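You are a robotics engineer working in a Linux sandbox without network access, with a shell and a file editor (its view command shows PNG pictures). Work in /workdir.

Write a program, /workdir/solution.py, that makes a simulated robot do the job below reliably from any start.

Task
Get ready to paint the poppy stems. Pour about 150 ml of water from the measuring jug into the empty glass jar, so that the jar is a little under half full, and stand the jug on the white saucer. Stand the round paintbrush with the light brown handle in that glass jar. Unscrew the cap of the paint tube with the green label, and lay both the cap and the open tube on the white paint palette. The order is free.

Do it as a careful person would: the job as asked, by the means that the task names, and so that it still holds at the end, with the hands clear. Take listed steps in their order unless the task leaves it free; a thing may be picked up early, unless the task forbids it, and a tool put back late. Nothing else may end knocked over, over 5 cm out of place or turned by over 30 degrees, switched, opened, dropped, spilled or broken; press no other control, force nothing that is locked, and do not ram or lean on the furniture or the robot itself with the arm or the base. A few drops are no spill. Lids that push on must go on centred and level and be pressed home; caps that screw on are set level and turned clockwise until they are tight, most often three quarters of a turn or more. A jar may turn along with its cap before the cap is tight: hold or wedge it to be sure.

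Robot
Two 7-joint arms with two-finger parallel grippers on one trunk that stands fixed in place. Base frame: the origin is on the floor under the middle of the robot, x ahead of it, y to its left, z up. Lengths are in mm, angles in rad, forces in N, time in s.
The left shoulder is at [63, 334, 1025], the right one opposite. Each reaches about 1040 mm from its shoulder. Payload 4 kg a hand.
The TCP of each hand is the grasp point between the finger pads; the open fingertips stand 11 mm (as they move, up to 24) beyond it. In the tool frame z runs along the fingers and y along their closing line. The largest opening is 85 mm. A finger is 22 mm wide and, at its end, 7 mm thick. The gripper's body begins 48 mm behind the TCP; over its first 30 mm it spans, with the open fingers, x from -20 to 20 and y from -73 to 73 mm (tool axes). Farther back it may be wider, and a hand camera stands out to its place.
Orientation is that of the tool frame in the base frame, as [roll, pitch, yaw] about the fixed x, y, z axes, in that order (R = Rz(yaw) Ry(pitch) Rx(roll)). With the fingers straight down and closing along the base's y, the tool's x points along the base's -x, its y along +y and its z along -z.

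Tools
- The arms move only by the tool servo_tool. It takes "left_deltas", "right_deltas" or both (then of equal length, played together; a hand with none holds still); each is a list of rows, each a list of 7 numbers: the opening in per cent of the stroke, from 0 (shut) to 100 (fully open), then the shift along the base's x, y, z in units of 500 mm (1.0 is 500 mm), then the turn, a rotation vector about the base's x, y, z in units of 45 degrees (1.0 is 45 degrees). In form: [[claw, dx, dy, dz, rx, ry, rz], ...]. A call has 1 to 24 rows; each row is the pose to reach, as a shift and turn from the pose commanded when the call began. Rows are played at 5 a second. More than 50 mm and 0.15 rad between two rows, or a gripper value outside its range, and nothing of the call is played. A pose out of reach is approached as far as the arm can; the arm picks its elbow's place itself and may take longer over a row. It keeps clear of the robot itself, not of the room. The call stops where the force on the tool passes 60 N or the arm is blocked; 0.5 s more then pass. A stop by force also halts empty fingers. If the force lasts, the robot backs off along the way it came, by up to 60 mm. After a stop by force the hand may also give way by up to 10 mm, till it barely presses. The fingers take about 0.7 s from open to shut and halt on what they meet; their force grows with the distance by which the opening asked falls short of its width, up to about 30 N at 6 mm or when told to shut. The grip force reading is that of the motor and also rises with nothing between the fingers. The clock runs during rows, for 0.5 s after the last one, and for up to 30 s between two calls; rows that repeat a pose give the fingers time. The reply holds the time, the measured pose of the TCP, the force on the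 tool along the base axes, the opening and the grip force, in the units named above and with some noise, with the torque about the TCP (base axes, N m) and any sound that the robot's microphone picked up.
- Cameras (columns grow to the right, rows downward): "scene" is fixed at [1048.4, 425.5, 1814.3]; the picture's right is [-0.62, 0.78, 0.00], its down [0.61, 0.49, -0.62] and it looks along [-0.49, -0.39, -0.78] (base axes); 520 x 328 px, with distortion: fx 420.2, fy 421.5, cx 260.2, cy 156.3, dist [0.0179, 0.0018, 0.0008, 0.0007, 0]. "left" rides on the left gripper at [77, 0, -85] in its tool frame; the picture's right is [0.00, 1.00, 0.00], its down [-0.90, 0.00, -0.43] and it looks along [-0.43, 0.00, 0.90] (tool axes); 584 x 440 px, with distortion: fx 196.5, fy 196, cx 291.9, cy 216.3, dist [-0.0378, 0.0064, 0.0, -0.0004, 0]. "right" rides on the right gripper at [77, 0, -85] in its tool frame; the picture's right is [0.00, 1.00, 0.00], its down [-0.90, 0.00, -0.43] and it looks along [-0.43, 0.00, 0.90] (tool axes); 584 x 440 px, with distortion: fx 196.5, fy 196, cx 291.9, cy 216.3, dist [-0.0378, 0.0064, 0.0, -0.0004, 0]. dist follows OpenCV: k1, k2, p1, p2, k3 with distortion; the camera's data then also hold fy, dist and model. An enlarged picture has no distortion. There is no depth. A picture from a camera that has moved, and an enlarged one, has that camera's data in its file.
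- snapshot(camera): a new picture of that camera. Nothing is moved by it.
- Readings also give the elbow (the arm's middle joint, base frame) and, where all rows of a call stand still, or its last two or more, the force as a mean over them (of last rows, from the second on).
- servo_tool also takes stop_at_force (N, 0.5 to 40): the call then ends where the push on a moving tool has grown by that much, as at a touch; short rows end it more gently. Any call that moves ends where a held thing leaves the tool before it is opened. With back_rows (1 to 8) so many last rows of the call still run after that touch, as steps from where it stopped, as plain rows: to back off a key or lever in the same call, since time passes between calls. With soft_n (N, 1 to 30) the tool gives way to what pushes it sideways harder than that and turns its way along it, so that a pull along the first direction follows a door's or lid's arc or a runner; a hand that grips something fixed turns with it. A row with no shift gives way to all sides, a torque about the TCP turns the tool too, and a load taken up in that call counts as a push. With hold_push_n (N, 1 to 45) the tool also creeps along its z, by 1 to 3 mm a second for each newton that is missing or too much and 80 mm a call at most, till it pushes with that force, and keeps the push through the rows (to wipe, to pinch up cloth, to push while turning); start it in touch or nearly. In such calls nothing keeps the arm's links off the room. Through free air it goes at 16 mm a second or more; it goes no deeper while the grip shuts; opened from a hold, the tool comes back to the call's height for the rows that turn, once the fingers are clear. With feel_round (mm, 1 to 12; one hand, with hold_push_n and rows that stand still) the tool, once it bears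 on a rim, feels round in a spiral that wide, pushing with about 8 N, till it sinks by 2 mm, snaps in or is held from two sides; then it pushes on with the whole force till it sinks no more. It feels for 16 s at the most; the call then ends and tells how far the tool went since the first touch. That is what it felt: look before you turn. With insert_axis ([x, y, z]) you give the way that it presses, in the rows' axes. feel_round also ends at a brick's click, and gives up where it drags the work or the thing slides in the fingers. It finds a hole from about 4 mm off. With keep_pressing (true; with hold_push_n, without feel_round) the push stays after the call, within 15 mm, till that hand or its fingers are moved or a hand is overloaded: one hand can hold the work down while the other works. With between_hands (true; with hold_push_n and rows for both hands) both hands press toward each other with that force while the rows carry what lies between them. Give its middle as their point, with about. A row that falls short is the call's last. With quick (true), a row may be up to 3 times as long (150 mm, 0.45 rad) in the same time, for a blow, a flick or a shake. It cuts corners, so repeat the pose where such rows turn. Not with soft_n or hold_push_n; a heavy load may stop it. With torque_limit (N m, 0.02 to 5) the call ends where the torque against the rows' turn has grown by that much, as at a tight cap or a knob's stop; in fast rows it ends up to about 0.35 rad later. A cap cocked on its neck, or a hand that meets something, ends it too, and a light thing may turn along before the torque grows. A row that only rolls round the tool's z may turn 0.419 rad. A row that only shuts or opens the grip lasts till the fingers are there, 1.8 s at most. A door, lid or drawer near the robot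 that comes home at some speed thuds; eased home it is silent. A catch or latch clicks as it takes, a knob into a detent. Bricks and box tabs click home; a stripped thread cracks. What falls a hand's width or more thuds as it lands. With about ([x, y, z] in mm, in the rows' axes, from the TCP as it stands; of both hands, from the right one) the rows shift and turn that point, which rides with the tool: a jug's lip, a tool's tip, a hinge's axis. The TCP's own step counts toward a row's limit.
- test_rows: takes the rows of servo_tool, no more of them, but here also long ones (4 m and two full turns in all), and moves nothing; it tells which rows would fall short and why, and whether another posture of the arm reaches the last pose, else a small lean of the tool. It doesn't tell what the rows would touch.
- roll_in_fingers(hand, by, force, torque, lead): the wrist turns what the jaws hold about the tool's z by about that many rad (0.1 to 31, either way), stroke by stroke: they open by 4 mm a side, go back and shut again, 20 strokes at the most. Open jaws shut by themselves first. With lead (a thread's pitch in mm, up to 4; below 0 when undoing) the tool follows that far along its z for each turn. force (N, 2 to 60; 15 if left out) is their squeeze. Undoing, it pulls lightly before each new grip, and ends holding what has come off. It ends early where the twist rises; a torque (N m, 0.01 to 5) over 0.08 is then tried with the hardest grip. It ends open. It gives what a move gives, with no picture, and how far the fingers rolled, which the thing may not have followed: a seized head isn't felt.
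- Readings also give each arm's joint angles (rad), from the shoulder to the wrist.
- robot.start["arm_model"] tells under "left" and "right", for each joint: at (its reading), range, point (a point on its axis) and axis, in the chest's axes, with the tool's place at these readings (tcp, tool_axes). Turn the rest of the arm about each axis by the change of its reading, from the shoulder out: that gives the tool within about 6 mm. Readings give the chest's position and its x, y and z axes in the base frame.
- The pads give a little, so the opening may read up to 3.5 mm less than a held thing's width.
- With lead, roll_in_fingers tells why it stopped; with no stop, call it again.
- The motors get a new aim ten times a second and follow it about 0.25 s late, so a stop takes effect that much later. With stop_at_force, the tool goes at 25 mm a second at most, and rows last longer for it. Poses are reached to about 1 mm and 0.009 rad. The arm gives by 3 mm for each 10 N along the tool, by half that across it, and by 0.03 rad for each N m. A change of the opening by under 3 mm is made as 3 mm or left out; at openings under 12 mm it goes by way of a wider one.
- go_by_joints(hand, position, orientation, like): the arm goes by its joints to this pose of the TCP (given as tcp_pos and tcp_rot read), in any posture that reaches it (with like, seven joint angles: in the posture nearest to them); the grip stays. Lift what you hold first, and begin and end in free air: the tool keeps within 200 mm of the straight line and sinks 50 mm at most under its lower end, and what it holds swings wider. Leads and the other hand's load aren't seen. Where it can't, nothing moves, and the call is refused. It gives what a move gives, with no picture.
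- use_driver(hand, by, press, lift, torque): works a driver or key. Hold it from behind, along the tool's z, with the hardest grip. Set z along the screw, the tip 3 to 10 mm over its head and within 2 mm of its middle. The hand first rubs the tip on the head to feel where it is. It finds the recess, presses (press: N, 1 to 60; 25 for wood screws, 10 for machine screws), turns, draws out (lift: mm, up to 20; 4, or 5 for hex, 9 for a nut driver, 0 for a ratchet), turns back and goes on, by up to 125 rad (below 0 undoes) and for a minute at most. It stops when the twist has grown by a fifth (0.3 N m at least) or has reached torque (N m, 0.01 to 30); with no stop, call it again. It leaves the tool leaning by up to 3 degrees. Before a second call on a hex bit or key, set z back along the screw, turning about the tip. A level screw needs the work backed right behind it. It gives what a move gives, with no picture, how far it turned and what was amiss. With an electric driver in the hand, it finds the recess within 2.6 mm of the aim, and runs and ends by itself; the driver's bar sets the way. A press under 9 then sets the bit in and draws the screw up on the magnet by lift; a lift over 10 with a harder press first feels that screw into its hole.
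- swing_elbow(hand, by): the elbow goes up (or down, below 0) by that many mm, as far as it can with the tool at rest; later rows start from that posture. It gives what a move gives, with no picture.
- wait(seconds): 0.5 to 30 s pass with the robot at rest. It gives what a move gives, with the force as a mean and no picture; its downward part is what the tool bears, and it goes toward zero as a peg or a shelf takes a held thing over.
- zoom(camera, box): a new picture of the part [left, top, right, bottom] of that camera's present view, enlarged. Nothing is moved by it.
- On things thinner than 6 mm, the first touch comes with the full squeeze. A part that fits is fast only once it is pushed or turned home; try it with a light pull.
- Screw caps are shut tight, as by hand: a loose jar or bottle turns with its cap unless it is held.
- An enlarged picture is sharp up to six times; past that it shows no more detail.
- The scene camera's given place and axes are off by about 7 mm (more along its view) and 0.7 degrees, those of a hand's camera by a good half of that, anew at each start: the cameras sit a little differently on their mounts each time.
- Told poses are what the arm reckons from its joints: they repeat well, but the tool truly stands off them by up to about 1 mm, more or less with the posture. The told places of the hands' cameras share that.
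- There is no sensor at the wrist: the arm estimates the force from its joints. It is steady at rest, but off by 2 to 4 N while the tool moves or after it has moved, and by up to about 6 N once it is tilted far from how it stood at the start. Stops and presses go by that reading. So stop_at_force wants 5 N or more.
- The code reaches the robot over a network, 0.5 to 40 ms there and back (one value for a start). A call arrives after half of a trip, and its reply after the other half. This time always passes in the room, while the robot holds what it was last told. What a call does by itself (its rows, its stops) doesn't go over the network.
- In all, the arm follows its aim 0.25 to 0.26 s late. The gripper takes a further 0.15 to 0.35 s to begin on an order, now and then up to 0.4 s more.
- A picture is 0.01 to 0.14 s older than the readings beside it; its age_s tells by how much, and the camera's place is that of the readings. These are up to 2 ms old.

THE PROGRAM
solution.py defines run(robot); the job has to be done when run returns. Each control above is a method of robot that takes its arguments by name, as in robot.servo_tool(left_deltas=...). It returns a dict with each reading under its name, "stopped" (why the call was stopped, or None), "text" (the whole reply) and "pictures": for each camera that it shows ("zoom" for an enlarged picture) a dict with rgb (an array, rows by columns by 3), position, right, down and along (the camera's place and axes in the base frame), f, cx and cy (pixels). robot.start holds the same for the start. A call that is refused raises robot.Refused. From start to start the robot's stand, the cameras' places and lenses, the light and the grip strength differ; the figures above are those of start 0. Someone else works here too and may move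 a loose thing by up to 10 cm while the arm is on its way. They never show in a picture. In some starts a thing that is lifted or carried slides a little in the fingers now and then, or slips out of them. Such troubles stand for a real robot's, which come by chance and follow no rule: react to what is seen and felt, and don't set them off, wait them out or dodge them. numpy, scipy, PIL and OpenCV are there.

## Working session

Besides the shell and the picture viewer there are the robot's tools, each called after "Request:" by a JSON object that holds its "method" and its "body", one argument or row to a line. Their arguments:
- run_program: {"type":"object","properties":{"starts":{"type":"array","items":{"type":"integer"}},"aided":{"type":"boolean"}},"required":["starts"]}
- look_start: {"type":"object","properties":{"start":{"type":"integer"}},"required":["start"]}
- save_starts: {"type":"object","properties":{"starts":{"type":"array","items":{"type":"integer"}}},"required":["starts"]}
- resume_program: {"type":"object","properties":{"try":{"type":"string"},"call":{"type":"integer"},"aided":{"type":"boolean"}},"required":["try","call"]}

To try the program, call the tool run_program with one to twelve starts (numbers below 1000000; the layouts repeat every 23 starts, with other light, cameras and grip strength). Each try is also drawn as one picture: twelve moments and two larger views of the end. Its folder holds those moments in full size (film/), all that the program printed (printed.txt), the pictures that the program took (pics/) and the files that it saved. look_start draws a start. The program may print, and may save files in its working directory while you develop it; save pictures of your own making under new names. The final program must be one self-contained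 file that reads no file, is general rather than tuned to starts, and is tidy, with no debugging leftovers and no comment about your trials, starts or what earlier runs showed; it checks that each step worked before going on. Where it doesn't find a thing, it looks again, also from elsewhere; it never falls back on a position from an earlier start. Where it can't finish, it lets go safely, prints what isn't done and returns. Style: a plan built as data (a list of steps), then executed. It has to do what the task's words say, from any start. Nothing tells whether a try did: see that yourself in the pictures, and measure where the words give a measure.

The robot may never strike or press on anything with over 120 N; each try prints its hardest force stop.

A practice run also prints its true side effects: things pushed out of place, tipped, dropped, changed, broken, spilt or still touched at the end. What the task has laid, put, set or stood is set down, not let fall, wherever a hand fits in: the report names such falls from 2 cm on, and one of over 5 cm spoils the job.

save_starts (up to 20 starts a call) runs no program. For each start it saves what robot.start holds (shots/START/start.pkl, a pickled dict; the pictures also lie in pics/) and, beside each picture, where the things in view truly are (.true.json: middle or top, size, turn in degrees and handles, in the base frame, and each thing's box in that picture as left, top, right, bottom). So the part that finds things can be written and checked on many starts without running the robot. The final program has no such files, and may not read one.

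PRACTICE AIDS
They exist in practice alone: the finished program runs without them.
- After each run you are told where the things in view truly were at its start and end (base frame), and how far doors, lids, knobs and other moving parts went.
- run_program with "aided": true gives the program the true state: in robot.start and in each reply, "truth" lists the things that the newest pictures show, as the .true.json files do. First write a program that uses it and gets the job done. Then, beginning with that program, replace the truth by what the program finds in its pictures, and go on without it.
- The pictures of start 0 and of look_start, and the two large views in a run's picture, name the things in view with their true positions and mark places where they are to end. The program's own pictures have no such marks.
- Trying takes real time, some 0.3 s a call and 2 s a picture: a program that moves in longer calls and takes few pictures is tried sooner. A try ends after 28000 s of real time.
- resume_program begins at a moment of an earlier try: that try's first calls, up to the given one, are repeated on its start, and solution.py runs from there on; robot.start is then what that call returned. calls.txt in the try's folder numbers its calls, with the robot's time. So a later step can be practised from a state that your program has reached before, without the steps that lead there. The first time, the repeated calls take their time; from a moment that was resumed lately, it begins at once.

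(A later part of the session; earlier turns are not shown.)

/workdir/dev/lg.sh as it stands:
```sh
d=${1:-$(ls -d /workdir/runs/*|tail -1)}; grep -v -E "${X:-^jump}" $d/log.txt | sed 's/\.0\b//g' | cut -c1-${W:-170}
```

```bash
cd /workdir; cat dev/sm.sh; bash dev/lg.sh runs/052_start14 | head -120; cat src/e_robot.py
```

```text
# summary of unusual things in the newest batch
n=${1:-$(ls /workdir/runs|tail -1|cut -c1-3)}
python3 - $n <<'PY'
import sys,glob,re
for d in sorted(glob.glob(f'/workdir/runs/{sys.argv[1]}_*')):
    L=[re.sub(r'\.0\b','',l.rstrip()) for l in open(d+'/log.txt')]
    lv=[l.split()[-1] for l in L if l.startswith('  level')]
    pin=[l.split()[-1] for l in L if l.startswith('  pinch')]
    print(d.split('_')[-1],'ml',' '.join(lv),'| pinch',' '.join(pin),'|',' '.join(l.split()[1] for l in L if l.startswith('  brush')))
    last={}
    for l in L:
        if l.startswith('  inhand'):
            m=re.match(r'  inhand \S+ (.{5}) \[(.*?)\]',l); p=[float(x) for x in m[2].split(',')]
            if m[1] in last and max(abs(a-b) for a,b in zip(p,last[m[1]]))>5.5: print('    ',l[:100],'from',last[m[1]])
            last[m[1]]=p
        elif re.match(r'MOVED|REFUSED|BLOB|  SOUND|PRINT',l) and 'All done' not in l and not (l.startswith('MOVED') and ('paintbrush' in l and ', 82' in l or 'tube cap' in l and ', 766]' in l)) or ' False ' in l: print('    ',l[:150])
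PY
look_round 0 cpu 0
take_tube 72 cpu 36
  see 010_take_tube_r paint tube True 0.72 shift 1.2 err [ 1.2 -0.6  5. ] 0.2
  see 011_take_tube_r paint tube True 0.71 shift 1.3 err [ 2.4 -1.1  4.7] 0.4
  stop 120.9 in row 9 (right hand): the force on the tool changed [460.8, -182.9, 775.9]
INJECT weak
  pinch 1.5 20 1.9
  inhand 126  tube [-16, 0, 16] z 796 1 87 gap 20 1.4
unscrew_cap 126 cpu 36
  follow 012_unscrew_cap_r [0.15, 0.17] [0.15, 0.17] tcp [9, -0, 27] err [ 0.3 -0.   1.7] was [ 0.3 -0.   1.7] tilt 32.2/55
  inhand 209.2  tube [-118, -64, 127] z 773 39 87 gap 19.1 0
  roll , 1]]|heard: thud|fingers rolled: -11.345|strokes: 4|stopped: the grip shut on nothing gaps 0 19.1 0
PRINT unscrew_cap: the fingers stand at 0 mm, not on a cap that has come off
take_tube 212.4 cpu 37
  see 014_take_tube_r paint tube False -0.04 shift 14.4 err [-65.8 -48.2  22.5] -54.5
  see 016_take_tube_r paint tube True 0.63 shift 1.3 err [ 0.8 -1.7 28.7] -0.4
  see 017_take_tube_r paint tube True 0.58 shift 4.7 err [ 5.3 -0.3 32.1] 1.4
  pinch 1.5 20 0
  pinch 1.9 20.9 0.1
  pinch 2.3 20.3 0
  pinch 2.7 20.3 0.1
  pinch 3 20 0.1
  pinch 3 20 0.1
  pinch 3 20 0
  pinch 3 19.7 0
  pinch 3 20 0
  pinch 3 20 0
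  pinch 3 20.3 0.1
  pinch 3 20 0.1
  pinch 3 20.3 0.1
  pinch 3 20 0.1
PRINT take_tube: no light grip came about: 0.1 N at 20 mm
take_tube 289.4 cpu 39
  see 018_take_tube_r paint tube True 0.64 shift 0.7 err [ 1.  -1.  28.1] 0.1
  see 019_take_tube_r paint tube True 0.58 shift 1.9 err [ 2.8 -1.5 24.8] 0.2
  pinch 1.5 18.8 0.1
  pinch 1.9 19.7 0
  pinch 2.3 20.9 0.1
  pinch 2.7 20.9 0.1
  pinch 3 20.3 0
  pinch 3 20.3 0
  pinch 3 20 0
  pinch 3 20 0
  pinch 3 19.7 0
  pinch 3 20 0.1
  pinch 3 19.7 0.1
  pinch 3 19.7 0.2
  pinch 3 19.7 0.1
  pinch 3 19.7 0.1
PRINT take_tube: no light grip came about: 0.1 N at 19.7 mm
take_tube 352.1 cpu 40
  see 020_take_tube_r paint tube True 0.64 shift 0.3 err [ 0.7 -1.2 28.7] 0.5
  see 021_take_tube_r paint tube True 0.61 shift 2.6 err [ 3.3 -1.3 26. ] 0.2
  pinch 1.5 20 0
  pinch 1.9 21.2 0.2
  pinch 2.3 20.3 0.1
  pinch 2.7 20 0
  pinch 3 19.7 0.1
  pinch 3 19.7 0
  pinch 3 20 0.1
  pinch 3 20 0.1
  pinch 3 20 0.1
  pinch 3 20 0
  pinch 3 19.7 0.1
  pinch 3 20.3 0.1
  pinch 3 20 0
  pinch 3 20 0
PRINT take_tube: no light grip came about: 0 N at 20 mm
take_tube 418.1 cpu 40
  see 022_take_tube_r paint tube True 0.66 shift 0.6 err [ 1.  -0.8 27.1] 0.5
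  see 023_take_tube_r paint tube True 0.62 shift 2.2 err [ 3.1 -1.5 25.7] 0.3
  pinch 1.5 21.2 0.1
  pinch 1.9 21.2 0
  pinch 2.3 21.2 0
  pinch 2.7 20 0.2
  pinch 3 20.3 0.1
  pinch 3 20 0.1
  pinch 3 19.7 0.1
  pinch 3 20 0
  pinch 3 19.7 0
  pinch 3 20.3 0
  pinch 3 20.3 0
  pinch 3 20 0
  pinch 3 20 0
  pinch 3 19.7 0.1
PRINT take_tube: no light grip came about: 0.1 N at 19.7 mm
take_tube 482.2 cpu 41
  see 024_take_tube_r paint tube True 0.64 shift 0.1 err [ 0.9 -0.8 29.2] 0.3
  see 025_take_tube_r paint tube True 0.59 shift 4.7 err [ 5.6  0.  33. ] 1.3
  pinch 1.5 18.8 0
  pinch 1.9 20 0.1
  pinch 2.3 19.7 0
  pinch 2.7 20 0
  pinch 3 20 0.1
  pinch 3 20.3 0
  pinch 3 20 0.1
  pinch 3 20.3 0
  pinch 3 20.3 0
  pinch 3 20 0.1
  pinch 3 19.7 0
  pinch 3 20 0.1
  pinch 3 20.3 0
  pinch 3 20.3 0.1
PRINT take_tube: no light grip came about: 0.1 N at 20.3 mm
PRINT Not done: the green tube is open; the cap is on the palette; the open tube is on the palette


# ---------------------------------------------------------------- the robot

STROKE = 85          # the largest opening
FINGERTIPS = 23      # beyond the TCP, with the fingers nearly shut
ROW_TIME = 0.2


class Arm:
    """The kinematics of one arm."""

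    def __init__(self, start, side):
        model = start["arm_model"][side]
        chest = pose(start["chest position"], np.transpose(start["chest axes"]))
        self.zero, self.limits = np.array(model["at"]), np.array(model["range"])
        self.points = carry(chest, model["point"])
        self.axes = np.array([unit(chest[:3, :3] @ axis) for axis in model["axis"]])
        self.tool = chest @ frame(model["tcp"], model["tool_axes"][2], np.array(model["tool_axes"][0]))
        self.shoulder = self.points[1]

    def forward(self, joints):
        """The tool's pose, and a point and the direction of each joint's axis."""
        total, points, axes = np.eye(4), [], []
        for point, axis, angle in zip(self.points, self.axes, joints - self.zero):
            points.append(carry(total, point))
            axes.append(total[:3, :3] @ axis)
            spin = cv2.Rodrigues(axis * angle)[0]
            total = total @ pose(point - spin @ point, spin)
        return total @ self.tool, np.array(points), np.array(axes)

    def solve(self, target, like):
        joints = like
        for _ in range(40):
            tool, points, axes = self.forward(joints)
            shift, spin = difference(tool, target)
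            error = np.r_[shift / 300, np.radians(spin)]
            jacobian = np.vstack([np.cross(axes, place(tool) - points).T / 300, axes.T])
            back = jacobian.T @ inverse(jacobian @ jacobian.T + 1e-4 * np.eye(6))
            change = back @ error + 0.3 * (np.eye(7) - back @ jacobian) @ (like - joints)
            joints = np.clip(joints + change / max(1, abs(change).max() / 0.4), *self.limits.T)
        return joints if np.linalg.norm(error) < 0.005 else None

    def postures(self, target, now):
        """Joint angles that reach the target, the most comfortable first, with their costs."""
        wrist = place(target) - 310 * target[:3, 2] - self.shoulder
        found = []
        for roll, spin in ((0, 0), (0, 2.4), (1.3, 0), (1.3, 2.4), (1.3, -2.4),
                           (0, -2.4), (-1.3, 0), (-1.3, -2.4), (-1.3, 2.4)):
            joints = self.solve(target, np.array([-np.radians(azimuth(wrist)), 0.6, 0, 1.2, roll, 1.3, spin]))
            if joints is not None:
                room = np.minimum(joints - self.limits[:, 0], self.limits[:, 1] - joints)
                elbow_out = abs(self.forward(joints)[1][3, 1]) - abs(self.shoulder[1])
                cost = (8 * np.sum(np.maximum(0, 0.5 - room) ** 2) + 0.05 * np.sum((joints - now) ** 2)
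                        + 0.5 * joints[2] ** 2 + 0.1 * joints[4] ** 2 + 0.1 * max(0, elbow_out - 95))
                found.append((cost, joints))
        return sorted(found, key=lambda pair: pair[0])


class Link:
    """The robot and its newest readings."""

    def __init__(self, robot):
        self.robot, self.readings = robot, robot.start

    def call(self, name, **arguments):
        try:
            reply = getattr(self.robot, name)(**arguments)
        except self.robot.Refused as refusal:
            raise Failed(f"{name} was refused: {refusal}") from refusal
        if "left_tcp_pos" in reply:
            self.readings = reply
        return reply


class Hand:
    """One arm with its gripper and its camera."""

    def __init__(self, link, side):
        self.link, self.side = link, side
        self.arm = Arm(link.robot.start, side)
        self.mount_error = np.zeros(6)
        self.lens = View(link.robot.start["pictures"][side], self.pose, self.mount_error)
        self.opening = STROKE
        self.load = None      # the thing that it holds
        self.hold = None      # the pose of that in the tool's frame
        self.taken = None     # that pose when it was taken
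        self.width = None     # the gap that it left between the fingers
        self.secure = False   # and whether it is known to sit well

    def reading(self, name):
        return self.link.readings[f"{self.side}_{name}"]

    @property
    def pose(self):
        return pose(self.reading("tcp_pos"), Rotation.from_euler("xyz", self.reading("tcp_rot")).as_matrix())

    @property
    def camera(self):
        return self.pose @ self.lens.mount

    @property
    def gap(self):
        return self.reading("finger_gap")

    @property
    def squeeze(self):
        return self.reading("finger_force")

    def postures(self, target):
        return self.arm.postures(target, np.array(self.reading("joint angles")))

    def servo(self, poses, touch=None, dips=0):
        """Play one row for each pose, its opening lessened by its dip. Tells whether it ended in a touch."""
        aims = list(zip(poses, np.broadcast_to(self.opening - np.array(dips), len(poses))))
        options = {"stop_at_force": touch} if touch else {}
        origin = self.pose
        while aims:
            part, aims = aims[:24], aims[24:]
            changes = ((opening, *difference(origin, target)) for target, opening in part)
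            rows = [np.r_[100 * opening / STROKE, shift / 500, spin / 45].tolist() for opening, shift, spin in changes]
            stopped = self.link.call("servo_tool", **{f"{self.side}_deltas": rows}, **options)["stopped"]
            if stopped and touch and "as much as was asked" in stopped:
                return True
            if stopped:
                raise Failed(stopped.split(";")[0])
            origin = part[-1][0]
        return False

    def move(self, target, speed=150, spin_speed=30, touch=None):
        """Go straight to the target. Tells whether the move ended in a touch."""
        origin = self.pose
        shift, spin = difference(origin, target)
        rows = int(max(np.linalg.norm(shift) / speed, np.linalg.norm(spin) / spin_speed) / ROW_TIME) + 1
        shares = np.r_[np.arange(1, rows + 1) / rows, 1]
        return self.servo([pose(place(origin) + s * shift) @ turn(s * spin) @ pose(axes=origin[:3, :3])
                           for s in shares], touch)

    def shift(self, by, **options):
        return self.move(pose(by) @ self.pose, **options)

    def swing(self, target):
        """Go to the target by the joints; both ends have to lie in free air."""
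        trouble = Failed(f"the {self.side} arm can't reach {place(target).round()}")
        angles = Rotation.from_matrix(target[:3, :3]).as_euler("xyz")
        for _, joints in self.postures(target)[:3]:
            try:
                reply = self.link.call("go_by_joints", hand=self.side, position=place(target).tolist(),
                                       orientation=angles.tolist(), like=joints.tolist())
            except Failed as refusal:
                trouble = refusal
                continue
            if reply["stopped"]:
                raise Failed(reply["stopped"].split(";")[0])
            return
        raise trouble

    def grip(self, opening):
        self.opening = float(np.clip(opening, 0, STROKE))
        self.servo([self.pose] * 4)

    def pinch(self, width, lightest, firmest):
        """Close on a soft thing with a light squeeze.

        An opening that stays under the thing's width is followed up with more force, so the
        fingers dip under it only for a moment, while the hand comes down its last millimetres.
        """
        grasp, dip = self.pose, 1.5
        for _ in range(14):
            self.opening = width + 6
            self.servo([pose(4 * Z) @ grasp] * 3)
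            self.opening = width
            self.servo([pose(rise * Z) @ grasp for rise in (3, 2, 1, 0)], dips=(dip, dip, 0, 0))
            self.opening = self.gap
            if lightest <= self.squeeze <= firmest:
                return
            dip = np.clip(dip + (0.4 if self.squeeze < lightest else -0.4), 1, 3)
        raise Failed(f"no light grip came about: {self.squeeze} N at {self.gap} mm")

    def take(self, thing, hold):
        self.load, self.hold, self.taken, self.width, self.secure = thing, hold, hold, self.gap, True

    def has(self, thing):
        return self.load is thing and self.secure

    def holds(self):
        return self.load is not None and self.gap > max(self.width - 5, self.width / 2) and self.squeeze > 0.9

    def check_load(self):
        if not self.holds():
            raise Failed(f"the {self.load.name} did not stay in the fingers")

    @property
    def held(self):
        return self.pose @ self.hold

    def follow(self, sightings, spread, slides=(0,), slack=0):
        """See how the load sits between the pads now, and note it if it has moved by more than the slack.

        The fits begin at these slides down the pads.
        """
        self.check_load()
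        score = lambda p: np.mean([shape.score(view, p) for view, shape in sightings])
        down = np.cross(self.pose[:3, 1], unit(np.cross(self.pose[:3, 1], Z)))
        found = max((fit(sightings, pose(slide * down) @ self.pose @ self.taken, spread, self.pose @ pose(12 * Z))
                     for slide in slides), key=score)
        if any(shape.score(view, found) < shape.least / 2 for view, shape in sightings):
            self.secure = False
            raise Failed(f"the {self.load.name} is not seen in the fingers")
        points = np.vstack([shape.points for _, shape in sightings])
        shift = np.linalg.norm(carry(found, points) - carry(self.held, points), axis=1).mean()
        if shift > slack and score(found) > score(self.held) + 0.08:
            self.hold = inverse(self.pose) @ found

    def release(self, opening, support):
        """Let go of the load, which stands on something at this height."""
        self.load.at, self.load = levelled(self.held, support), None
        self.grip(opening)

    def look(self, point=None, span=None):
        """A picture of what lies clear of the fingers, or of a span about a point."""
        size = np.array(self.lens.image.shape[1::-1])
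        if point is None:
            corner, extent = size * [0.2, 0], size * [0.6, 0.57]
        else:
            local = carry(inverse(self.camera), point)
            depth = max(local[2], 30)
            extent = size * np.clip(span * self.lens.focal / depth / size[0], 1 / 6, 1)
            corner = np.clip(self.lens.centre + self.lens.focal * local[:2] / depth - extent / 2, 0, size - extent)
        box = np.floor(np.r_[corner, corner + extent]).tolist()
        return View(self.link.call("zoom", camera=self.side, box=box)["pictures"]["zoom"], self.pose, self.mount_error)

    def picture(self, shape, at):
        """A picture of the place where the shape is thought to be."""
        middle = shape.points[:, 2].max() / 2 * Z
        return self.look(carry(at, middle), 3 * np.linalg.norm(shape.points - middle, axis=1).max() + 50)

    def seen_from(self, at):
        """Where the camera is in the frame of a thing at this pose."""
        return carry(inverse(at), place(self.camera))

    def facing(self, point, distance, camera_side, lean=0, toward=0):
        """The tool's pose that puts the camera at this distance from the point, along the fingers."""
        tool = hand_down((0, 0, 0), camera_side, lean, toward)
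        return pose(point - carry(tool, place(self.lens.mount) + distance * Z)) @ tool
```

View /workdir/runs/052_start14/film.png

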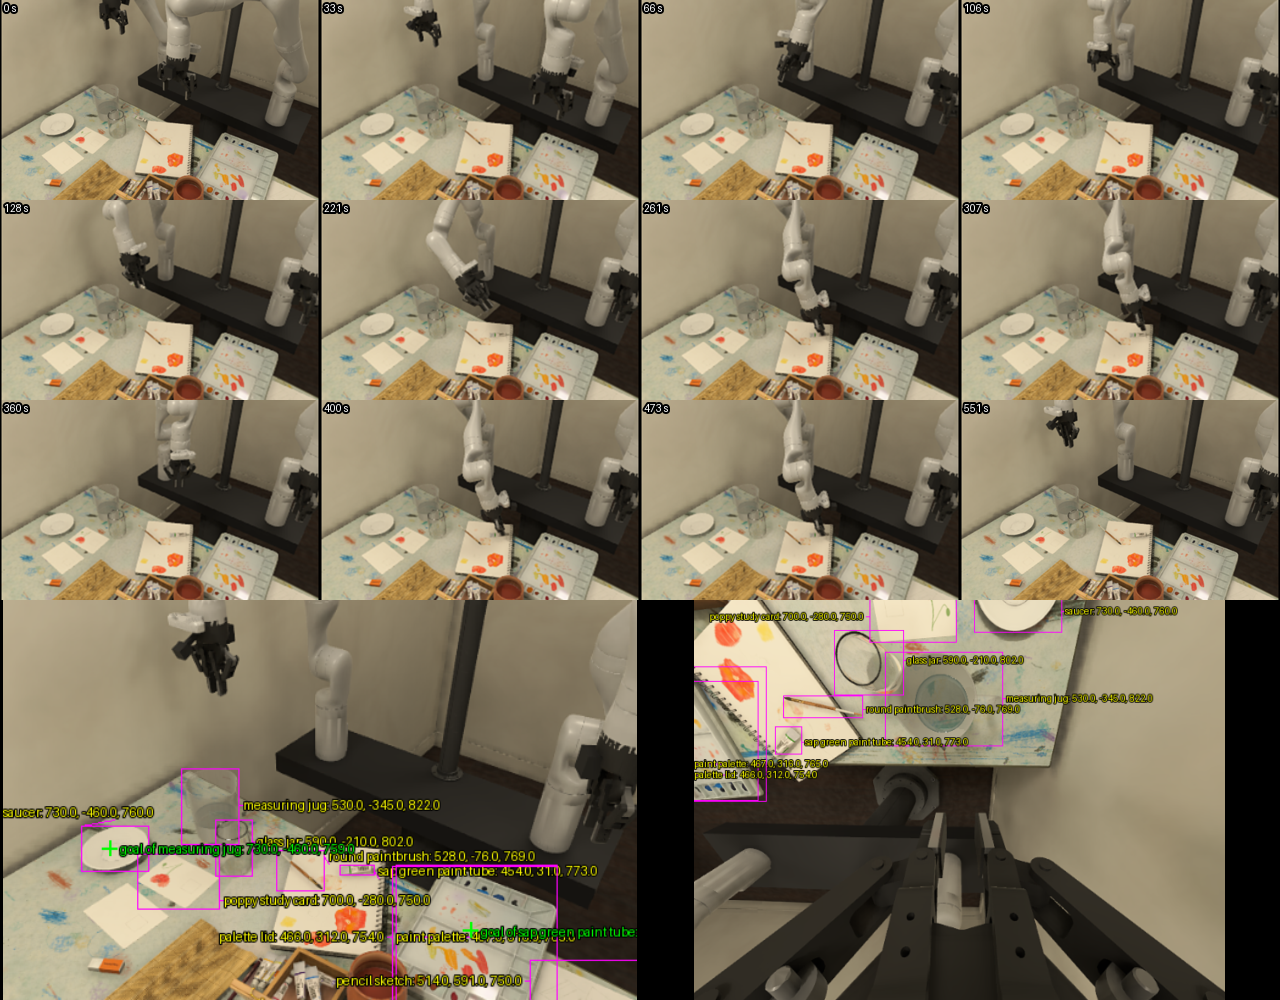

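```bash
cd /workdir; cat src/f_studio.py; cat src/c_shapes.py
```

```text
# ---------------------------------------------------------------- finding and carrying

DESK_HEIGHT = 750     # only to aim the first pictures; the table's height is then measured
HEADROOM = 215        # the height over the table at which a hand clears everything
# The survey of each hand: (ahead, sideways) of its shoulder, camera side, lean, lean toward.
SURVEYS = {
    "right": [(640, 0, 0, 0, 0), (560, 80, 90, 25, -90), (460, 60, 165, 0, 0),
              (560, 130, -90, 20, -20), (580, 270, 0, 0, 0)],
    "left": [(560, 0, 0, 0, 0), (500, -80, -90, 25, 90), (410, -60, 165, 0, 0), (500, -130, 90, 25, 0)],
}


@dataclass(eq=False)
class Thing:
    name: str
    shape: Shape                  # what it looks like now
    at: np.ndarray = None         # where it was last seen or let go


class Studio:
    """The two hands, the things of the task, and how much water is where."""

    def __init__(self, robot):
        self.link = Link(robot)
        self.left, self.right = Hand(self.link, "left"), Hand(self.link, "right")
        self.table = DESK_HEIGHT
        self.offset = np.zeros(3)     # of the surveys; it changes if one has to be made from elsewhere
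        self.first_views = {}
        self.jug, self.jar = Thing("measuring jug", jug_shape(46)), Thing("glass jar", JAR)
        self.saucer, self.palette = Thing("saucer", SAUCER), Thing("palette", PALETTE)
        self.tube, self.cap = Thing("paint tube", TUBE), Thing("cap", CAP)
        self.brush = Thing("paintbrush", BRUSH)
        self.in_jug, self.in_jar = None, 0.0

    def travel(self, hand, target, hanging=0):
        """Rise, swing over everything and come down to the target."""
        raised = lambda p: pose(max(0, self.table + HEADROOM + hanging - p[2, 3]) * Z) @ p
        shift, spin = difference(hand.pose, target)
        if np.linalg.norm(shift) < 1.5 and np.linalg.norm(spin) < 1:
            return
        if hand.pose[2, 3] < raised(hand.pose)[2, 3] - 5:
            hand.move(raised(hand.pose))
        hand.swing(raised(target))
        if target[2, 3] < hand.pose[2, 3] - 2:
            hand.move(target, speed=120)

    def rest(self, hand):
        """Take the hand out of the other's way; one that holds the jug is never swung."""
        outward = np.sign(hand.arm.shoulder[1])
        if hand.load is not self.jug:
            self.travel(hand, hand_down(hand.arm.shoulder + (380, 30 + 70 * outward, 75), 60 + 60 * outward))

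    def survey(self, hand):
        """Views of this hand's half of the table from several sides, and the middle of that."""
        self.rest(self.left if hand is self.right else self.right)
        views, aims = [], []
        for ahead, sideways, *attitude in SURVEYS[hand.side]:
            aims.append(np.r_[hand.arm.shoulder[:2] + (ahead, sideways), self.table] + self.offset)
            self.travel(hand, hand.facing(aims[-1], 425, *attitude))
            views.append(hand.look())
        return views, np.mean(aims, 0)

    def above(self, hand, point, distance=300):
        """Bring the camera over the point, leaning only as far as the arm's reach demands."""
        outward = azimuth(point - hand.arm.shoulder)
        for lean in (0, 15, 30, 45):
            target = hand.facing(point, distance, outward, lean, outward)
            if any(cost < 2 for cost, _ in hand.postures(target)):
                break
        self.travel(hand, target)

    def guesses(self, thing, hand):
        """Where to look for a thing: where it was, then round there, then all over the table."""
        def likely(views):
            found = locate(views, thing.shape, self.table)
            return [guess for score, guess in found[:2] if score > thing.shape.least / 2]

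        if thing.at is not None:
            yield thing.at
            self.above(hand, place(thing.at), 420)
            yield from likely([hand.look(place(thing.at), 520)])
        yield from likely(self.survey(hand)[0])

    def find(self, thing, hand):
        """Look at the thing from close above, note where it is and return that view."""
        for guess in self.guesses(thing, hand):
            self.above(hand, place(guess), thing.shape.distance)
            view = hand.picture(thing.shape, guess)
            found = seen(thing.shape, view, guess)
            if found is not None:
                thing.at = found
                return view
        raise Failed(f"the {thing.name} was not found")

    def still_there(self, thing, hand, looks=None, share=0.7, within=5):
        """Whether the hand, from where it is, sees the thing where it was."""
        found = seen(looks or thing.shape, hand.picture(thing.shape, thing.at), thing.at, share)
        return found is not None and apart(place(found), place(thing.at)) < within

    def feel_down(self, hand, thing, grasp, doubt=7):
        """Lower the open fingers round a flat thing, and ease off if they touch its support."""
        target = thing.at @ grasp
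        if hand.move(pose(doubt * Z) @ target, speed=25, touch=7):
            raise Failed(f"a finger came down on something beside the {thing.name}")
        if hand.move(pose(-(doubt + 3) * Z) @ target, speed=10, touch=6):
            hand.shift(1.2 * Z)
            thing.at = hand.pose @ inverse(grasp)
        else:
            hand.move(target)

    def reach_for(self, thing, hand, grasp, opening, standoff, looks=None):
        """Bring the open fingers over the thing, make sure that it is still there, and return the grasp."""
        hand.grip(opening)
        target = thing.at @ grasp
        self.travel(hand, pose(standoff * Z) @ target)
        if not self.still_there(thing, hand, looks):
            raise Failed(f"the {thing.name} is no longer where it was")
        hand.move(pose(35 * Z) @ target, speed=80)
        return target

    def lift(self, hand, thing, height):
        """Take the gripped thing up, and make sure that it came along."""
        hand.take(thing, inverse(hand.pose) @ thing.at)
        hand.shift(height * Z, speed=45)
        hand.check_load()

    def recover(self):
        """After a failed step: note what has left the fingers, and open those that are down and hold nothing."""
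        for hand in (self.left, self.right):
            thing = hand.load
            if thing is not None and not hand.holds():
                thing.at, hand.load = levelled(hand.held, self.table + thing.shape.lift / 2), None
            if hand.load is None and hand.pose[2, 3] < self.table + HEADROOM:
                hand.grip(max(hand.opening, hand.gap + 16 * (hand.squeeze > 0.9)))

    def set_down(self, hand, drop, support, opening):
        """Lower the load by about this drop, till it or the fingertips bear on the support; let go and rise."""
        hand.check_load()
        if not hand.shift(-(drop + 12) * Z, speed=12, touch=7):
            raise Failed(f"no support was felt under the {hand.load.name}")
        hand.shift(0.7 * Z)
        hand.release(opening, support)
        hand.shift(80 * Z, speed=80)


# ---------------------------------------------------------------- what the things look like

# The colour step (lighter, redder, yellower) from the outside of an edge to its inside.
ANY = (0, 0, 0)
DARK = (-1.0, 0, 0)
WHITE = (0.15, 0, 0)
GREY = (0, 0.05, -0.08)
WATER = (-0.15, -0.08, -0.06)
GREEN = (-0.6, -0.42, 0.42)
BROWN = (-0.33, 0.25, 0.35)


def agreement(across, along, expected):
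    """How well the colour steps across and along edges agree with the expected ones: -1 to 1."""
    weights = np.array([1, 2, 2], np.float32)
    across, along, expected = (np.asarray(c, np.float32) * weights for c in (across, along, expected))
    dot = lambda a, b: np.einsum("...k,...k", a, b)
    size, clutter, wanted = (np.sqrt(dot(c, c)) for c in (across, along, expected))
    right = dot(across, expected) / np.maximum(wanted, 1e-6)
    wrong = np.sqrt(abs(size ** 2 - right ** 2))
    coloured = (right - 0.5 * wrong) / (size + 0.25 * wanted + 1e-6)
    plain = (size - clutter) / (size + clutter + 0.04)
    return np.nan_to_num(np.where(wanted > 0, coloured, plain))


def edge(start, end, count, expected=ANY, depth=9):
    """Samples of an edge that has its inside on the left, seen from above, and is so deep."""
    along = unit(np.subtract(end, start))
    return [(p, unit(np.cross(along, Z)), along, expected, depth) for p in np.linspace(start, end, count)]


def ridge(start, end, count):
    """Samples of a thin bright line."""
    return edge(start, end, count, WHITE, 0) + edge(end, start, count, WHITE, 0)


def circle(radius, z, count, expected=ANY, depth=9, outward=1):
    return [(radius * h + z * Z, h * outward, np.cross(Z, h), expected, depth)
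            for h in heading(np.linspace(0, 360, count, endpoint=False))]


def arc(radius, z, middle, half, count, expected=ANY):
    return [(radius * h + z * Z, h, np.cross(Z, h), expected, 9)
            for h in heading(middle + np.linspace(-half, half, count))]


def moved(samples, by):
    axes = by[:3, :3]
    return [(carry(by, point), axes @ outward, axes @ along, *rest) for point, outward, along, *rest in samples]


def mirrored(samples):
    return samples + moved(samples, np.diag([1, -1, 1, 1]))


class Shape:
    """A thing's edges, in a frame that has z up from its support and x along its length."""

    def __init__(self, samples, marks=(), step=2, turn_step=360, least=0.4, lift=0, distance=310):
        self.points, self.outward, self.along, self.expected, self.depth = map(np.array, zip(*samples, *marks))
        self.marks = slice(-len(marks), None)   # the edges that tell it from things like it
        self.step, self.turn_step = step, turn_step
        self.least = least                      # the score from which it counts as seen
        self.lift = lift                        # how high above the table it may lie
        self.distance = distance                # from how high above the table it is seen best

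    def agreements(self, view, poses, reach=0.0):
        distance = np.linalg.norm(carry(poses[0], self.points[0]) - place(view.camera))
        reach = max(reach, 1.8 * distance / view.focal)
        inside = self.points - self.outward * np.minimum(self.depth, reach)[:, None]
        outside = self.points + self.outward * reach
        sideways = self.along * reach
        a, b, c, d = (view.sample(carry(poses, points))
                      for points in (inside, outside, self.points + sideways, self.points - sideways))
        return agreement(a - b, c - d, self.expected)

    def score(self, view, at):
        """How surely the view shows the shape at this pose; what is out of view counts as 0."""
        agreements = self.agreements(view, at[None])[0]
        return float(min(agreements.mean(), agreements[self.marks].mean()))

    def best(self, view, poses, reach):
        return poses[self.agreements(view, poses, reach).mean(1).argmax()]

    def spread(self, shift, lift=0):
        """Room for a fit of the shape lying level: this far sideways, and a turn to match."""
        return shift, shift, lift, 0, 0, self.turn_step % 360 * shift / 4


JAR_HEIGHT, JAR_RADIUS = 105, 38
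JUG_HEIGHT, JUG_RADIUS, JUG_SPOUT = 145, 59.7, 71
SAUCER_FLOOR, PALETTE_FLOOR = 9, 10
TUBE_AXIS, TUBE_CAP = 8, 37.5
BRUSH_AXIS, BRUSH_HALF = 3.5, 82


def jug_inside(height):
    return 47.6 + 0.0615 * height


def jug_rim(angles, expected=ANY):
    radius = lambda a: JUG_RADIUS + np.interp(min(a, 360 - a), [0, 6, 12, 20, 30, 42], [11.3, 10.5, 8.3, 5, 2, 0])
    at = lambda a: radius(a) * heading(a) + JUG_HEIGHT * Z
    return [edge(at(a), at(a + 0.5), 1, expected)[0] for a in angles]


def jug_handle(expected=ANY):
    return mirrored(edge((-63, 10.4, 140), (-90, 10.4, 138), 10, expected)
                    + edge((-94.5, 7, 134), (-94.5, 2, 134), 3, expected))


JUG_RIM = mirrored(jug_rim(np.r_[4:41:4.5, 52:161:12]))


def jug_shape(level):
    return Shape(JUG_RIM + jug_handle() + circle(jug_inside(level), level, 24, WATER),
                 step=2.5, turn_step=10, least=0.25, distance=380)


def jug_from_handle(level):
    """The jug as the hand over its handle sees it: only the far side of the water shows."""
    return Shape(JUG_RIM + arc(jug_inside(level), level, 42, 82, 34, WATER), least=0.35)


def jug_from(camera):
    """As much of the jug's outline as the camera at this point, on the hand that holds it, sees."""
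    radius = lambda z: jug_inside(z) + 2
    middle, half = azimuth(camera), np.degrees(np.arccos(radius(camera[2]) / apart(camera, Z)))
    walls = [(radius(z) * h + z * Z, h, unit(0.0615 * h + Z), ANY, 9)
             for h in heading([middle - half, middle + half]) for z in np.linspace(10, 125, 4)]
    handle = edge((-65, 8.3, 138), (-80, 8.3, 138), 8) + edge((-80, -11, 133), (-65, -11, 133), 8)
    return Shape(arc(radius(0), 1, middle, half, 16) + walls + handle + jug_rim(np.r_[16:43:3, 96:109:6, 162:260:4]))


def saucer_from(camera):
    """The part of the saucer that the jug over it doesn't hide from this point."""
    return Shape(arc(74.5, 20, azimuth(camera), 70, 30, WHITE))


def jar_from(camera):
    """The two sides of the jar's rim, which are dark lines when seen at a slant from this point."""
    sides = sum((arc(33.5, JAR_HEIGHT - 1.5, azimuth(camera) + side, 47, 14) for side in (-78, 78)), [])
    return Shape([(point, half * unit(np.cross(along, point - camera)), along, DARK, 0)
                  for point, _, along, *_ in sides for half in (-4.5, 4.5)], least=0.6)


def brush_from(side):
    """The round brush as it is seen from this side."""
    outline = (edge((36, 3.3, 0), (-27, 3.1, 0), 10, BROWN, 3) + edge((-32, 2.9, 0), (-64, 2.1, 0), 4, ANY, 2)
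               + edge((78.4, 0.9, 0), (69.4, 3.1, 0), 4, DARK, 1.5) + edge((64.6, 1.5, 2.5), (64.6, 0.4, 2.5), 2, DARK))
    marks = (edge((-69, 2, 0), (-80, 1.6, 0), 3, BROWN, 1.7) + edge((-28.3, 1, 2.8), (-28.3, 0.3, 2.8), 2, BROWN)
             + edge((-66.1, 0.2, 2), (-66.1, 0.6, 2), 2, BROWN))
    roll = pose(BRUSH_AXIS * Z) @ turn((azimuth(side[1:]) - 90) * X)
    return Shape(moved(mirrored(outline), roll), moved(mirrored(marks), roll), turn_step=3, lift=18)


JUG_TOP = Shape(sum((jug_rim(np.r_[2:360:4], colour) + jug_handle(colour) for colour in (ANY, GREY)), []))
JAR = Shape(circle(35, JAR_HEIGHT, 24, DARK, 1.5) + circle(32, JAR_HEIGHT, 24, DARK, 1.5, -1), distance=360)
SAUCER = Shape(circle(74.5, 20, 60, WHITE) + circle(30.5, 9, 16), step=2.5)
TUBE_BODY = edge((27, 8.6, 8), (-36, 12.2, 5), 8) + edge((-38, 9, 5), (-38, 3, 5), 2)
TUBE_BAND = mirrored(edge((-16, 1, 10), (-16, 9, 8), 4, GREEN, 1.5) + edge((-19, 9, 8), (-19, 1, 10), 4, GREEN, 1.5))
TUBE = Shape(mirrored(TUBE_BODY + edge((41, 6.2, 9), (34, 6.2, 9), 3) + edge((43, 1.5, 10), (43, 4, 10), 2)),
             TUBE_BAND, turn_step=10, lift=18)
OPEN_TUBE = Shape(mirrored(TUBE_BODY + edge((37.5, 3.4, 9), (33, 3.4, 9), 2, depth=3)),
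                  TUBE_BAND, turn_step=10, lift=18)
BRUSH = brush_from(Z)
TUBE_END = Shape(moved(circle(6.1, 43, 32), frame(9 * Z, X, Y)))
CAP = Shape(circle(6.1, 10, 32), step=1, least=0.55, lift=12, distance=250)
PALETTE = Shape(
    mirrored(edge((105, 162, 21), (-100, 162, 21), 8) + edge((-116, 145, 21), (-116, 10, 21), 6)
             + ridge((109, 10, 21), (109, 150, 21), 4) + ridge((100, 119, 21), (-68, 119, 21), 5)
             + ridge((-73, 112, 21), (-73, 12, 21), 4) + ridge((100, 0, 21), (-100, 0, 21), 4)
             + sum((ridge((-105, y, 21), (-82, y, 21), 2) for y in (34, 68, 102)), [])),
    step=3, turn_step=2, least=0.25, distance=410)


def search(view, shape, table, keep=4):
    """Rough poses at which the view may show the shape standing on the table."""
    ray = view.rays(np.array(view.image.shape[1::-1])[None] / 2)[0]
    height = view.camera[2, 3] - table
    centre = place(view.camera) + ray * height / max(-ray[2], 0.5)
    margin = int(np.linalg.norm(shape.points[:, :2], axis=1).max() / shape.step) + 2
    half = min(420, 0.65 * height * view.image.shape[1] / view.focal)
    points = grid(np.r_[centre[:2], table + shape.lift / 2], half + margin * shape.step, shape.step)
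    layers, responses = {}, {}

    def response(z, expected, depth, direction):
        key = z, expected, depth, direction
        if z not in layers:
            layers[z] = view.sample(points + z * Z)
        if key not in responses:
            shifts = heading(direction + np.array([0, 180, 90, 270])) * [[0.8 if depth else 0], [1], [1], [1]]
            a, b, c, d = (cv2.warpAffine(layers[z], np.c_[np.eye(2), shift[:2]], points.shape[:2])
                          for shift in shifts)
            responses[key] = agreement(a - b, c - d, expected)
        return responses[key]

    size = len(points) - 2 * margin
    best, best_angle = np.full((size, size), -np.inf, np.float32), np.zeros((size, size))
    for angle in range(0, 360, shape.turn_step):
        total = np.zeros_like(best)
        for point, outward, expected, depth in zip(carry(turn(angle * Z), shape.points),
                                                   shape.outward, shape.expected, shape.depth):
            x, y = margin + np.round(point[:2] / shape.step).astype(int)
            direction = round((azimuth(outward) + angle) / 30) % 12 * 30
            total += response(round(point[2] / 7) * 7, tuple(expected), depth > 0, direction)[y:y + size, x:x + size]
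        best_angle[total > best] = angle
        best = np.maximum(best, total)
    found = []
    for _ in range(keep):
        y, x = np.unravel_index(best.argmax(), best.shape)
        found.append(pose(points[y + margin, x + margin]) @ turn(best_angle[y, x] * Z))
        cv2.circle(best, (int(x), int(y)), int(20 / shape.step), -1e9, -1)
    return found


def maximise(objective, spread, rounds=16, tries=300):
    """Cross-entropy search about zero; the objective is told how coarsely to look, in mm."""
    random = np.random.default_rng(0)
    mean, cover = np.zeros(len(spread)), np.diag(np.square(spread, dtype=float))
    for k in range(rounds):
        changes = random.multivariate_normal(mean, cover, tries, method="eigh")
        elite = changes[np.argsort(-objective(changes, 3 * 0.75 ** k))[:tries // 10]]
        mean, cover = elite.mean(0), 0.4 * cover + 0.6 * np.cov(elite.T)
    return mean


def fit(sightings, guess, spread, about=None, **effort):
    """The pose near the guess at which each (view, shape) agrees best; the spread is in the frame "about"."""
    about = guess if about is None else about
    changed = lambda changes: about @ nudge(changes) @ (inverse(about) @ guess)

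    def objective(changes, reach):
        poses = changed(changes)
        return sum(shape.agreements(view, poses, reach).mean(1) for view, shape in sightings)
    return changed(maximise(objective, spread, **effort))


def seen(shape, view, guess, share=1.0):
    """The pose near the guess at which the view shows the shape, or None."""
    found = fit([(view, shape)], guess, shape.spread(4, shape.lift / 4))
    return found if shape.score(view, found) >= shape.least * share else None


def locate(views, shape, table):
    """Candidates for where the shape stands, the likeliest first."""
    scored = []
    for view in views:
        for guess in search(view, shape, table):
            guess = fit([(view, shape)], guess, shape.spread(3), rounds=7, tries=100)
            if shape.score(view, guess) > shape.least / 2:
                guess = fit([(other, shape) for other in views], guess, shape.spread(3, shape.lift / 3), tries=120)
                scores = sorted(shape.score(other, guess) for other in views)
                scored.append((np.mean(scores[-3:]), guess))
    return sorted(scored, key=lambda pair: -pair[0])


def newcomer(before, after, middle):
    """Where a small thing has turned up between two sets of views from the same places, or None."""
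    points = np.vstack([grid(middle + z * Z, 350, 2) for z in (6, 14, 22)])
    then, now = (np.array([view.sample(points) for view in views]) for views in (before, after))
    change = np.median(np.nan_to_num(np.linalg.norm(now - then, axis=3) * np.exp(now[..., 0])), 0)
    spots = cv2.GaussianBlur(change, (0, 0), 2) - cv2.GaussianBlur(change, (0, 0), 5)
    return points[np.unravel_index(spots.argmax(), spots.shape)] if spots.max() > 10 else None


# ---------------------------------------------------------------- water

JAR_INSIDE, JAR_FLOOR = 35, 3


def jar_volume(level):
    return max(0.0, np.pi * JAR_INSIDE ** 2 * (level - JAR_FLOOR) / 1000)


def jug_volume(level):
    heights = np.linspace(2.5, level, 50)
    return float(np.mean(np.pi * jug_inside(heights) ** 2) * (level - 2.5) / 1000)


def retained(tilt):
    """How much water the jug holds at this tilt."""
    heights = np.linspace(2.5, JUG_HEIGHT, 200)
    radii = jug_inside(heights)
    shore = np.clip((63 - (JUG_HEIGHT - heights) / np.tan(np.radians(tilt))) / radii, -1, 1)
    areas = radii ** 2 * (np.arccos(shore) - shore * np.sqrt(1 - shore ** 2))
    return float(areas.mean() * (JUG_HEIGHT - 2.5) / 1000)


def tilt_to_retain(volume):
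    return brentq(lambda tilt: retained(tilt) - np.clip(volume, 10, 1000), 10, 89)


def level_in_jug(volume):
    return brentq(lambda level: jug_volume(level) - max(volume, 0), 0, JUG_HEIGHT)


def jug_level(view, jug):
    """The water's level in the jug, seen from above; the jug widens toward its rim."""
    disc = Shape(circle(50, 0, 72, WATER))
    tried = jug @ pose([(x, y, z) for z in np.arange(-5, 120, 1.5) for x in (-2, 0, 2) for y in (-2, 0, 2)])
    found = fit([(view, disc)], disc.best(view, tried, 0.8), disc.spread(0.5, 1.5))
    if disc.score(view, found) < disc.least:
        raise Failed("no water is seen in the jug")
    camera, seeming = view.camera[2, 3] - jug[2, 3], found[2, 3] - jug[2, 3]
    return brentq(lambda h: jug_inside(h) / (camera - h) - 50 / (camera - seeming), -50, 160)


def jar_level(view, jar):
    """The water's level in the jar, seen at a slant, or None.

    It is measured from the rim in the same view, and at the near shore, which alone is not bent by the glass.
    """
    camera = carry(inverse(jar), place(view.camera))
    rim, shore = jar_from(camera), Shape(arc(JAR_INSIDE, 0, azimuth(camera), 48, 33, WATER))
    for spread in (rim.spread(4), rim.spread(3, 3)):
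        jar = fit([(view, rim)], jar, spread, rounds=20)
    levels = np.arange(JAR_FLOOR, 90, 0.5)
    scores = shore.agreements(view, jar @ pose(levels[:, None] * Z), 1.2).mean(1)
    scores = np.convolve(scores, np.ones(5) / 5, "same")
    return levels[scores.argmax()] if scores.max() > 0.2 else None
```

```bash
cd /workdir; cat src/a_geometry.py src/b_view.py src/j_plan.py; cat dev/lib.py; ls runs/052_start14
```

```text
"""Get ready to paint: fill the jar, stand the jug and the brush, open the green tube.

Lengths are in mm, angles in degrees (joint angles in rad), volumes in ml.
A pose is a 4 x 4 matrix; unless said otherwise it is given in the base frame.
"""
from contextlib import suppress
from dataclasses import dataclass

import cv2
import numpy as np
from scipy.optimize import brentq, least_squares
from scipy.spatial.transform import Rotation


class Failed(Exception):
    """A step did not work; the text says what was seen or felt."""


# ---------------------------------------------------------------- geometry

X, Y, Z = np.eye(3)


def unit(v):
    return np.asarray(v, float) / np.linalg.norm(v)


def heading(angle):
    a = np.radians(angle)
    return np.stack([np.cos(a), np.sin(a), 0 * a], -1)


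def azimuth(v):
    return np.degrees(np.arctan2(v[1], v[0]))


def pose(position=(0, 0, 0), axes=np.eye(3)):
    position, axes = np.asarray(position, float), np.asarray(axes, float)
    out = np.zeros(np.broadcast_shapes(position.shape[:-1], axes.shape[:-2]) + (4, 4))
    out[..., :3, :3], out[..., :3, 3], out[..., 3, 3] = axes, position, 1
    return out


def turn(vector):
    return pose(axes=Rotation.from_rotvec(vector, degrees=True).as_matrix())


def nudge(change):
    """The pose for a shift (three numbers) and a turn (three more)."""
    return pose(change[..., :3]) @ turn(change[..., 3:6])


def frame(position, z, x):
    """The pose with this z axis whose x axis points as nearly as it can along x."""
    z = unit(z)
    x = unit(x - z * np.dot(x, z))
    return pose(position, np.column_stack([x, np.cross(z, x), z]))


def place(p):
    return p[..., :3, 3]


def yaw(p):
    return azimuth(p[:3, 0])


def levelled(p, height):
    """The pose brought to this height, with its z axis upright."""
    return pose(np.r_[place(p)[:2], height]) @ turn(yaw(p) * Z)


def carry(p, points):
    return np.asarray(points, float) @ np.swapaxes(p[..., :3, :3], -1, -2) + (
        place(p)[..., None, :] if p.ndim > 2 else place(p))


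def difference(a, b):
    """The shift and the rotation vector, in base axes, that lead from pose a to pose b."""
    spin = Rotation.from_matrix(b[:3, :3] @ a[:3, :3].T).as_rotvec(degrees=True)
    return place(b) - place(a), spin


def apart(a, b):
    """The horizontal distance between two points."""
    return float(np.hypot(*(np.asarray(a) - b)[:2]))


def hand_down(position, camera_side, lean=0, toward=0):
    """A tool pose with the fingers down, or leaning so that they point toward an azimuth."""
    down = frame((0, 0, 0), -Z, heading(camera_side))
    return pose(position) @ turn(lean * heading(toward - 90)) @ down


inverse = np.linalg.inv


# ---------------------------------------------------------------- pictures

# The channels of View.image (lighter, redder, yellower) are logarithms of the colours,
# so their differences don't depend on light or colour cast.
CHANNELS = np.array([[1 / 3, 1 / 3, 1 / 3], [1, -1, 0], [0.5, 0.5, -1]], np.float32)


class View:
    """A picture without distortion, and the pose of the hand whose camera took it."""

    def __init__(self, picture, tool, mount_error):
        colours = np.log(picture["rgb"].astype(np.float32) + 12) @ CHANNELS.T
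        self.image = cv2.GaussianBlur(colours, (0, 0), 1.0)
        self.focal, self.centre = picture["f"], np.array([picture["cx"], picture["cy"]])
        axes = np.column_stack([picture[k] for k in ("right", "down", "along")])
        self.tool, self.mount = tool, inverse(tool) @ pose(picture["position"], axes)
        self.correct(mount_error)

    def correct(self, mount_error):
        self.camera = self.tool @ self.mount @ nudge(mount_error)

    def project(self, points):
        local = (points - place(self.camera)) @ self.camera[:3, :3]
        return self.centre + self.focal * local[..., :2] / np.maximum(local[..., 2:], 1)

    def rays(self, pixels):
        local = np.c_[(pixels - self.centre) / self.focal, np.ones(len(pixels))]
        return local @ self.camera[:3, :3].T / np.linalg.norm(local, axis=1, keepdims=True)

    def sample(self, points):
        """The colours at a 2-D array of points; NaN where a point is out of the picture."""
        pixels = self.project(points).clip(-9, 9999).astype(np.float32)
        return cv2.remap(self.image, pixels, None, cv2.INTER_LINEAR, borderValue=(np.nan,) * 3)


def grid(centre, half, step):
    """A level square of points; x grows along its rows and y down its columns."""
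    steps = np.arange(-half, half, step)
    return centre + steps[None, :, None] * X + steps[:, None, None] * Y


# ---------------------------------------------------------------- the plan

ATTEMPTS = 6


@dataclass(frozen=True)
class Job:
    """Steps toward one goal. If one fails they begin again; what is still held isn't taken anew."""
    goal: str
    steps: tuple
    check: tuple = ()     # looks that show the goal to hold; they are repeated at the end
    needs: tuple = ()     # the goals that have to be reached first


LOOKED, OPENED = "the table is looked over", "the green tube is open"
PLAN = [
    Job(LOOKED, (look_round,)),
    Job("the saucer is found", (find_saucer,), needs=(LOOKED,)),
    Job("150 ml of water are in the jar", (take_jug, bring_jug_to_jar, pour), needs=(LOOKED,)),
    Job("the jug stands on the saucer", (take_jug, stand_jug), (check_jug,), (LOOKED, "the saucer is found")),
    Job(OPENED, (take_tube, unscrew_cap), needs=(LOOKED,)),
    Job("the cap is on the palette", (take_cap, lay_cap), (check_cap,), (OPENED,)),
    Job("the open tube is on the palette", (take_tube, lay_tube), (check_tube,), (OPENED,)),
    Job("the brush stands in the jar", (take_brush, stand_brush), (check_brush,), (LOOKED,)),
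]
CLOSING = Job("the hands are clear", (clear_hands,))


def attempt(steps, studio):
    """Run the steps, and tell whether all of them worked; a fit that has no solution raises a ValueError."""
    try:
        for step in steps:
            step(studio)
        return True
    except (Failed, ValueError) as trouble:
        print(f"{step.__name__}: {trouble}")
    try:
        studio.recover()
    except Failed as trouble:
        print(f"recover: {trouble}")
    return False


def carry_out(job, studio):
    return any(attempt(job.steps + job.check, studio) for _ in range(ATTEMPTS))


def run(robot):
    studio, missed = Studio(robot), []
    for job in PLAN:
        if set(job.needs) & set(missed) or not carry_out(job, studio):
            missed.append(job.goal)
    for job in PLAN[:-1]:
        if job.goal not in missed and not attempt(job.check, studio) and not carry_out(job, studio):
            missed.append(job.goal)
    if not carry_out(CLOSING, studio):
        missed.append(CLOSING.goal)
    print("Not done: " + "; ".join(missed) if missed else "All done.")
import glob,pickle,sys,time,json
sys.path.insert(0,'/workdir/dev')
from mont import mont
for f in sorted(glob.glob('/workdir/src/*.py')): exec(compile(open(f).read(),f,'exec'))
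np.set_printoptions(precision=2,suppress=True,linewidth=200)
def LV(f,err=np.zeros(6)):
    p=pickle.load(open(f,'rb')); t=p['tcp']; v=View(p,pose(*t) if isinstance(t,tuple) else t,np.array(err)); v.rgb=p['rgb']; v.truth={t['name']:t for t in (p.get('truth') or [])[::-1]}; v.pic=p; return v
def stretch(im,lo=.5,hi=99.5):
    a,b=np.percentile(im[im.sum(-1)>0],[lo,hi]); return np.clip((im-a)/(b-a)*255,0,255).astype(np.uint8)
def rect(v,T,ur,vr,s,g=None):
    us=np.arange(ur[0],ur[1],1/s); vs=np.arange(vr[1],vr[0],-1/s)
    P=place(T)+us[None,:,None]*T[:3,0]+vs[:,None,None]*T[:3,1]
    im=stretch(cv2.remap(v.rgb[:,:,::-1],v.project(P).astype(np.float32),None,cv2.INTER_CUBIC))
    if g:
        ov=im.copy()
        for u in range(int(np.ceil(ur[0]/g))*g,int(ur[1]),g):
            x=int(round((u-ur[0])*s)); cv2.line(ov,(x,0),(x,9999),(255,255,0),1)
            for i in(im,ov): cv2.putText(i,str(u),(x+2,10),0,0.35,(0,0,255),1)
        for u in range(int(np.ceil(vr[0]/g))*g,int(vr[1]),g):
            y=int(round((vr[1]-u)*s)); cv2.line(ov,(0,y),(9999,y),(255,255,0),1)
            for i in(im,ov): cv2.putText(i,str(u),(2,y-2),0,0.35,(0,0,255),1)
        im=cv2.addWeighted(im,0.75,ov,0.25,0)
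    return im
def draw(v,P,scale=1,col=(0,255,0),im=None):
    if im is None: im=cv2.resize(stretch(v.rgb[:,:,::-1]),None,fx=scale,fy=scale,interpolation=cv2.INTER_CUBIC)
    for u,w in v.project(np.reshape(P,(-1,3))):
        u,w=int(round((u+.5)*scale-.5)),int(round((w+.5)*scale-.5))
        if 0<=u<im.shape[1] and 0<=w<im.shape[0]: im[w:w+2,u:u+2]=col
    return im
def LD(f):
    p=pickle.load(open(f,'rb')); v=View(p,p['tcp'],p['err']); v.rgb=p['rgb']; v.pic=p; v.at=p['at']; v.table=p['table']; v.truth=p['known']; v.name=f.split('/')[-1][:-4]; return v
def G(run,pat): return sorted(glob.glob(f'/workdir/runs/{run}/{pat}.pkl'))
def sheet(files,cols=4,w=440,out='/workdir/v/m.png',f=None):
    ims=[]
    for x in files:
        v=LD(x); im=f(v) if f else stretch(v.rgb[:,:,::-1])
        im=cv2.resize(im,(w,int(w*.753)),interpolation=cv2.INTER_AREA); cv2.putText(im,x.split('/')[-2][4:]+' '+v.name,(3,12),0,.42,(0,0,255),1); ims.append(im)
    while len(ims)%cols: ims.append(ims[0]*0)
    cv2.imwrite(out,np.vstack([np.hstack(ims[i:i+cols]) for i in range(0,len(ims),cols)]))
001_look_round_l.pkl
002_look_round_l.pkl
003_look_round_l.pkl
004_look_round_l.pkl
005_look_round_r.pkl
006_look_round_r.pkl
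007_look_round_r.pkl
008_look_round_r.pkl
009_look_round_r.pkl
010_take_tube_r.pkl
011_take_tube_r.pkl
012_unscrew_cap_r.pkl
013_unscrew_cap_l.pkl
014_take_tube_r.pkl
015_take_tube_r.pkl
016_take_tube_r.pkl
017_take_tube_r.pkl
018_take_tube_r.pkl
019_take_tube_r.pkl
020_take_tube_r.pkl
021_take_tube_r.pkl
022_take_tube_r.pkl
023_take_tube_r.pkl
024_take_tube_r.pkl
025_take_tube_r.pkl
calls.txt
film
film.png
log.txt
pics
printed.txt
solution.py
```

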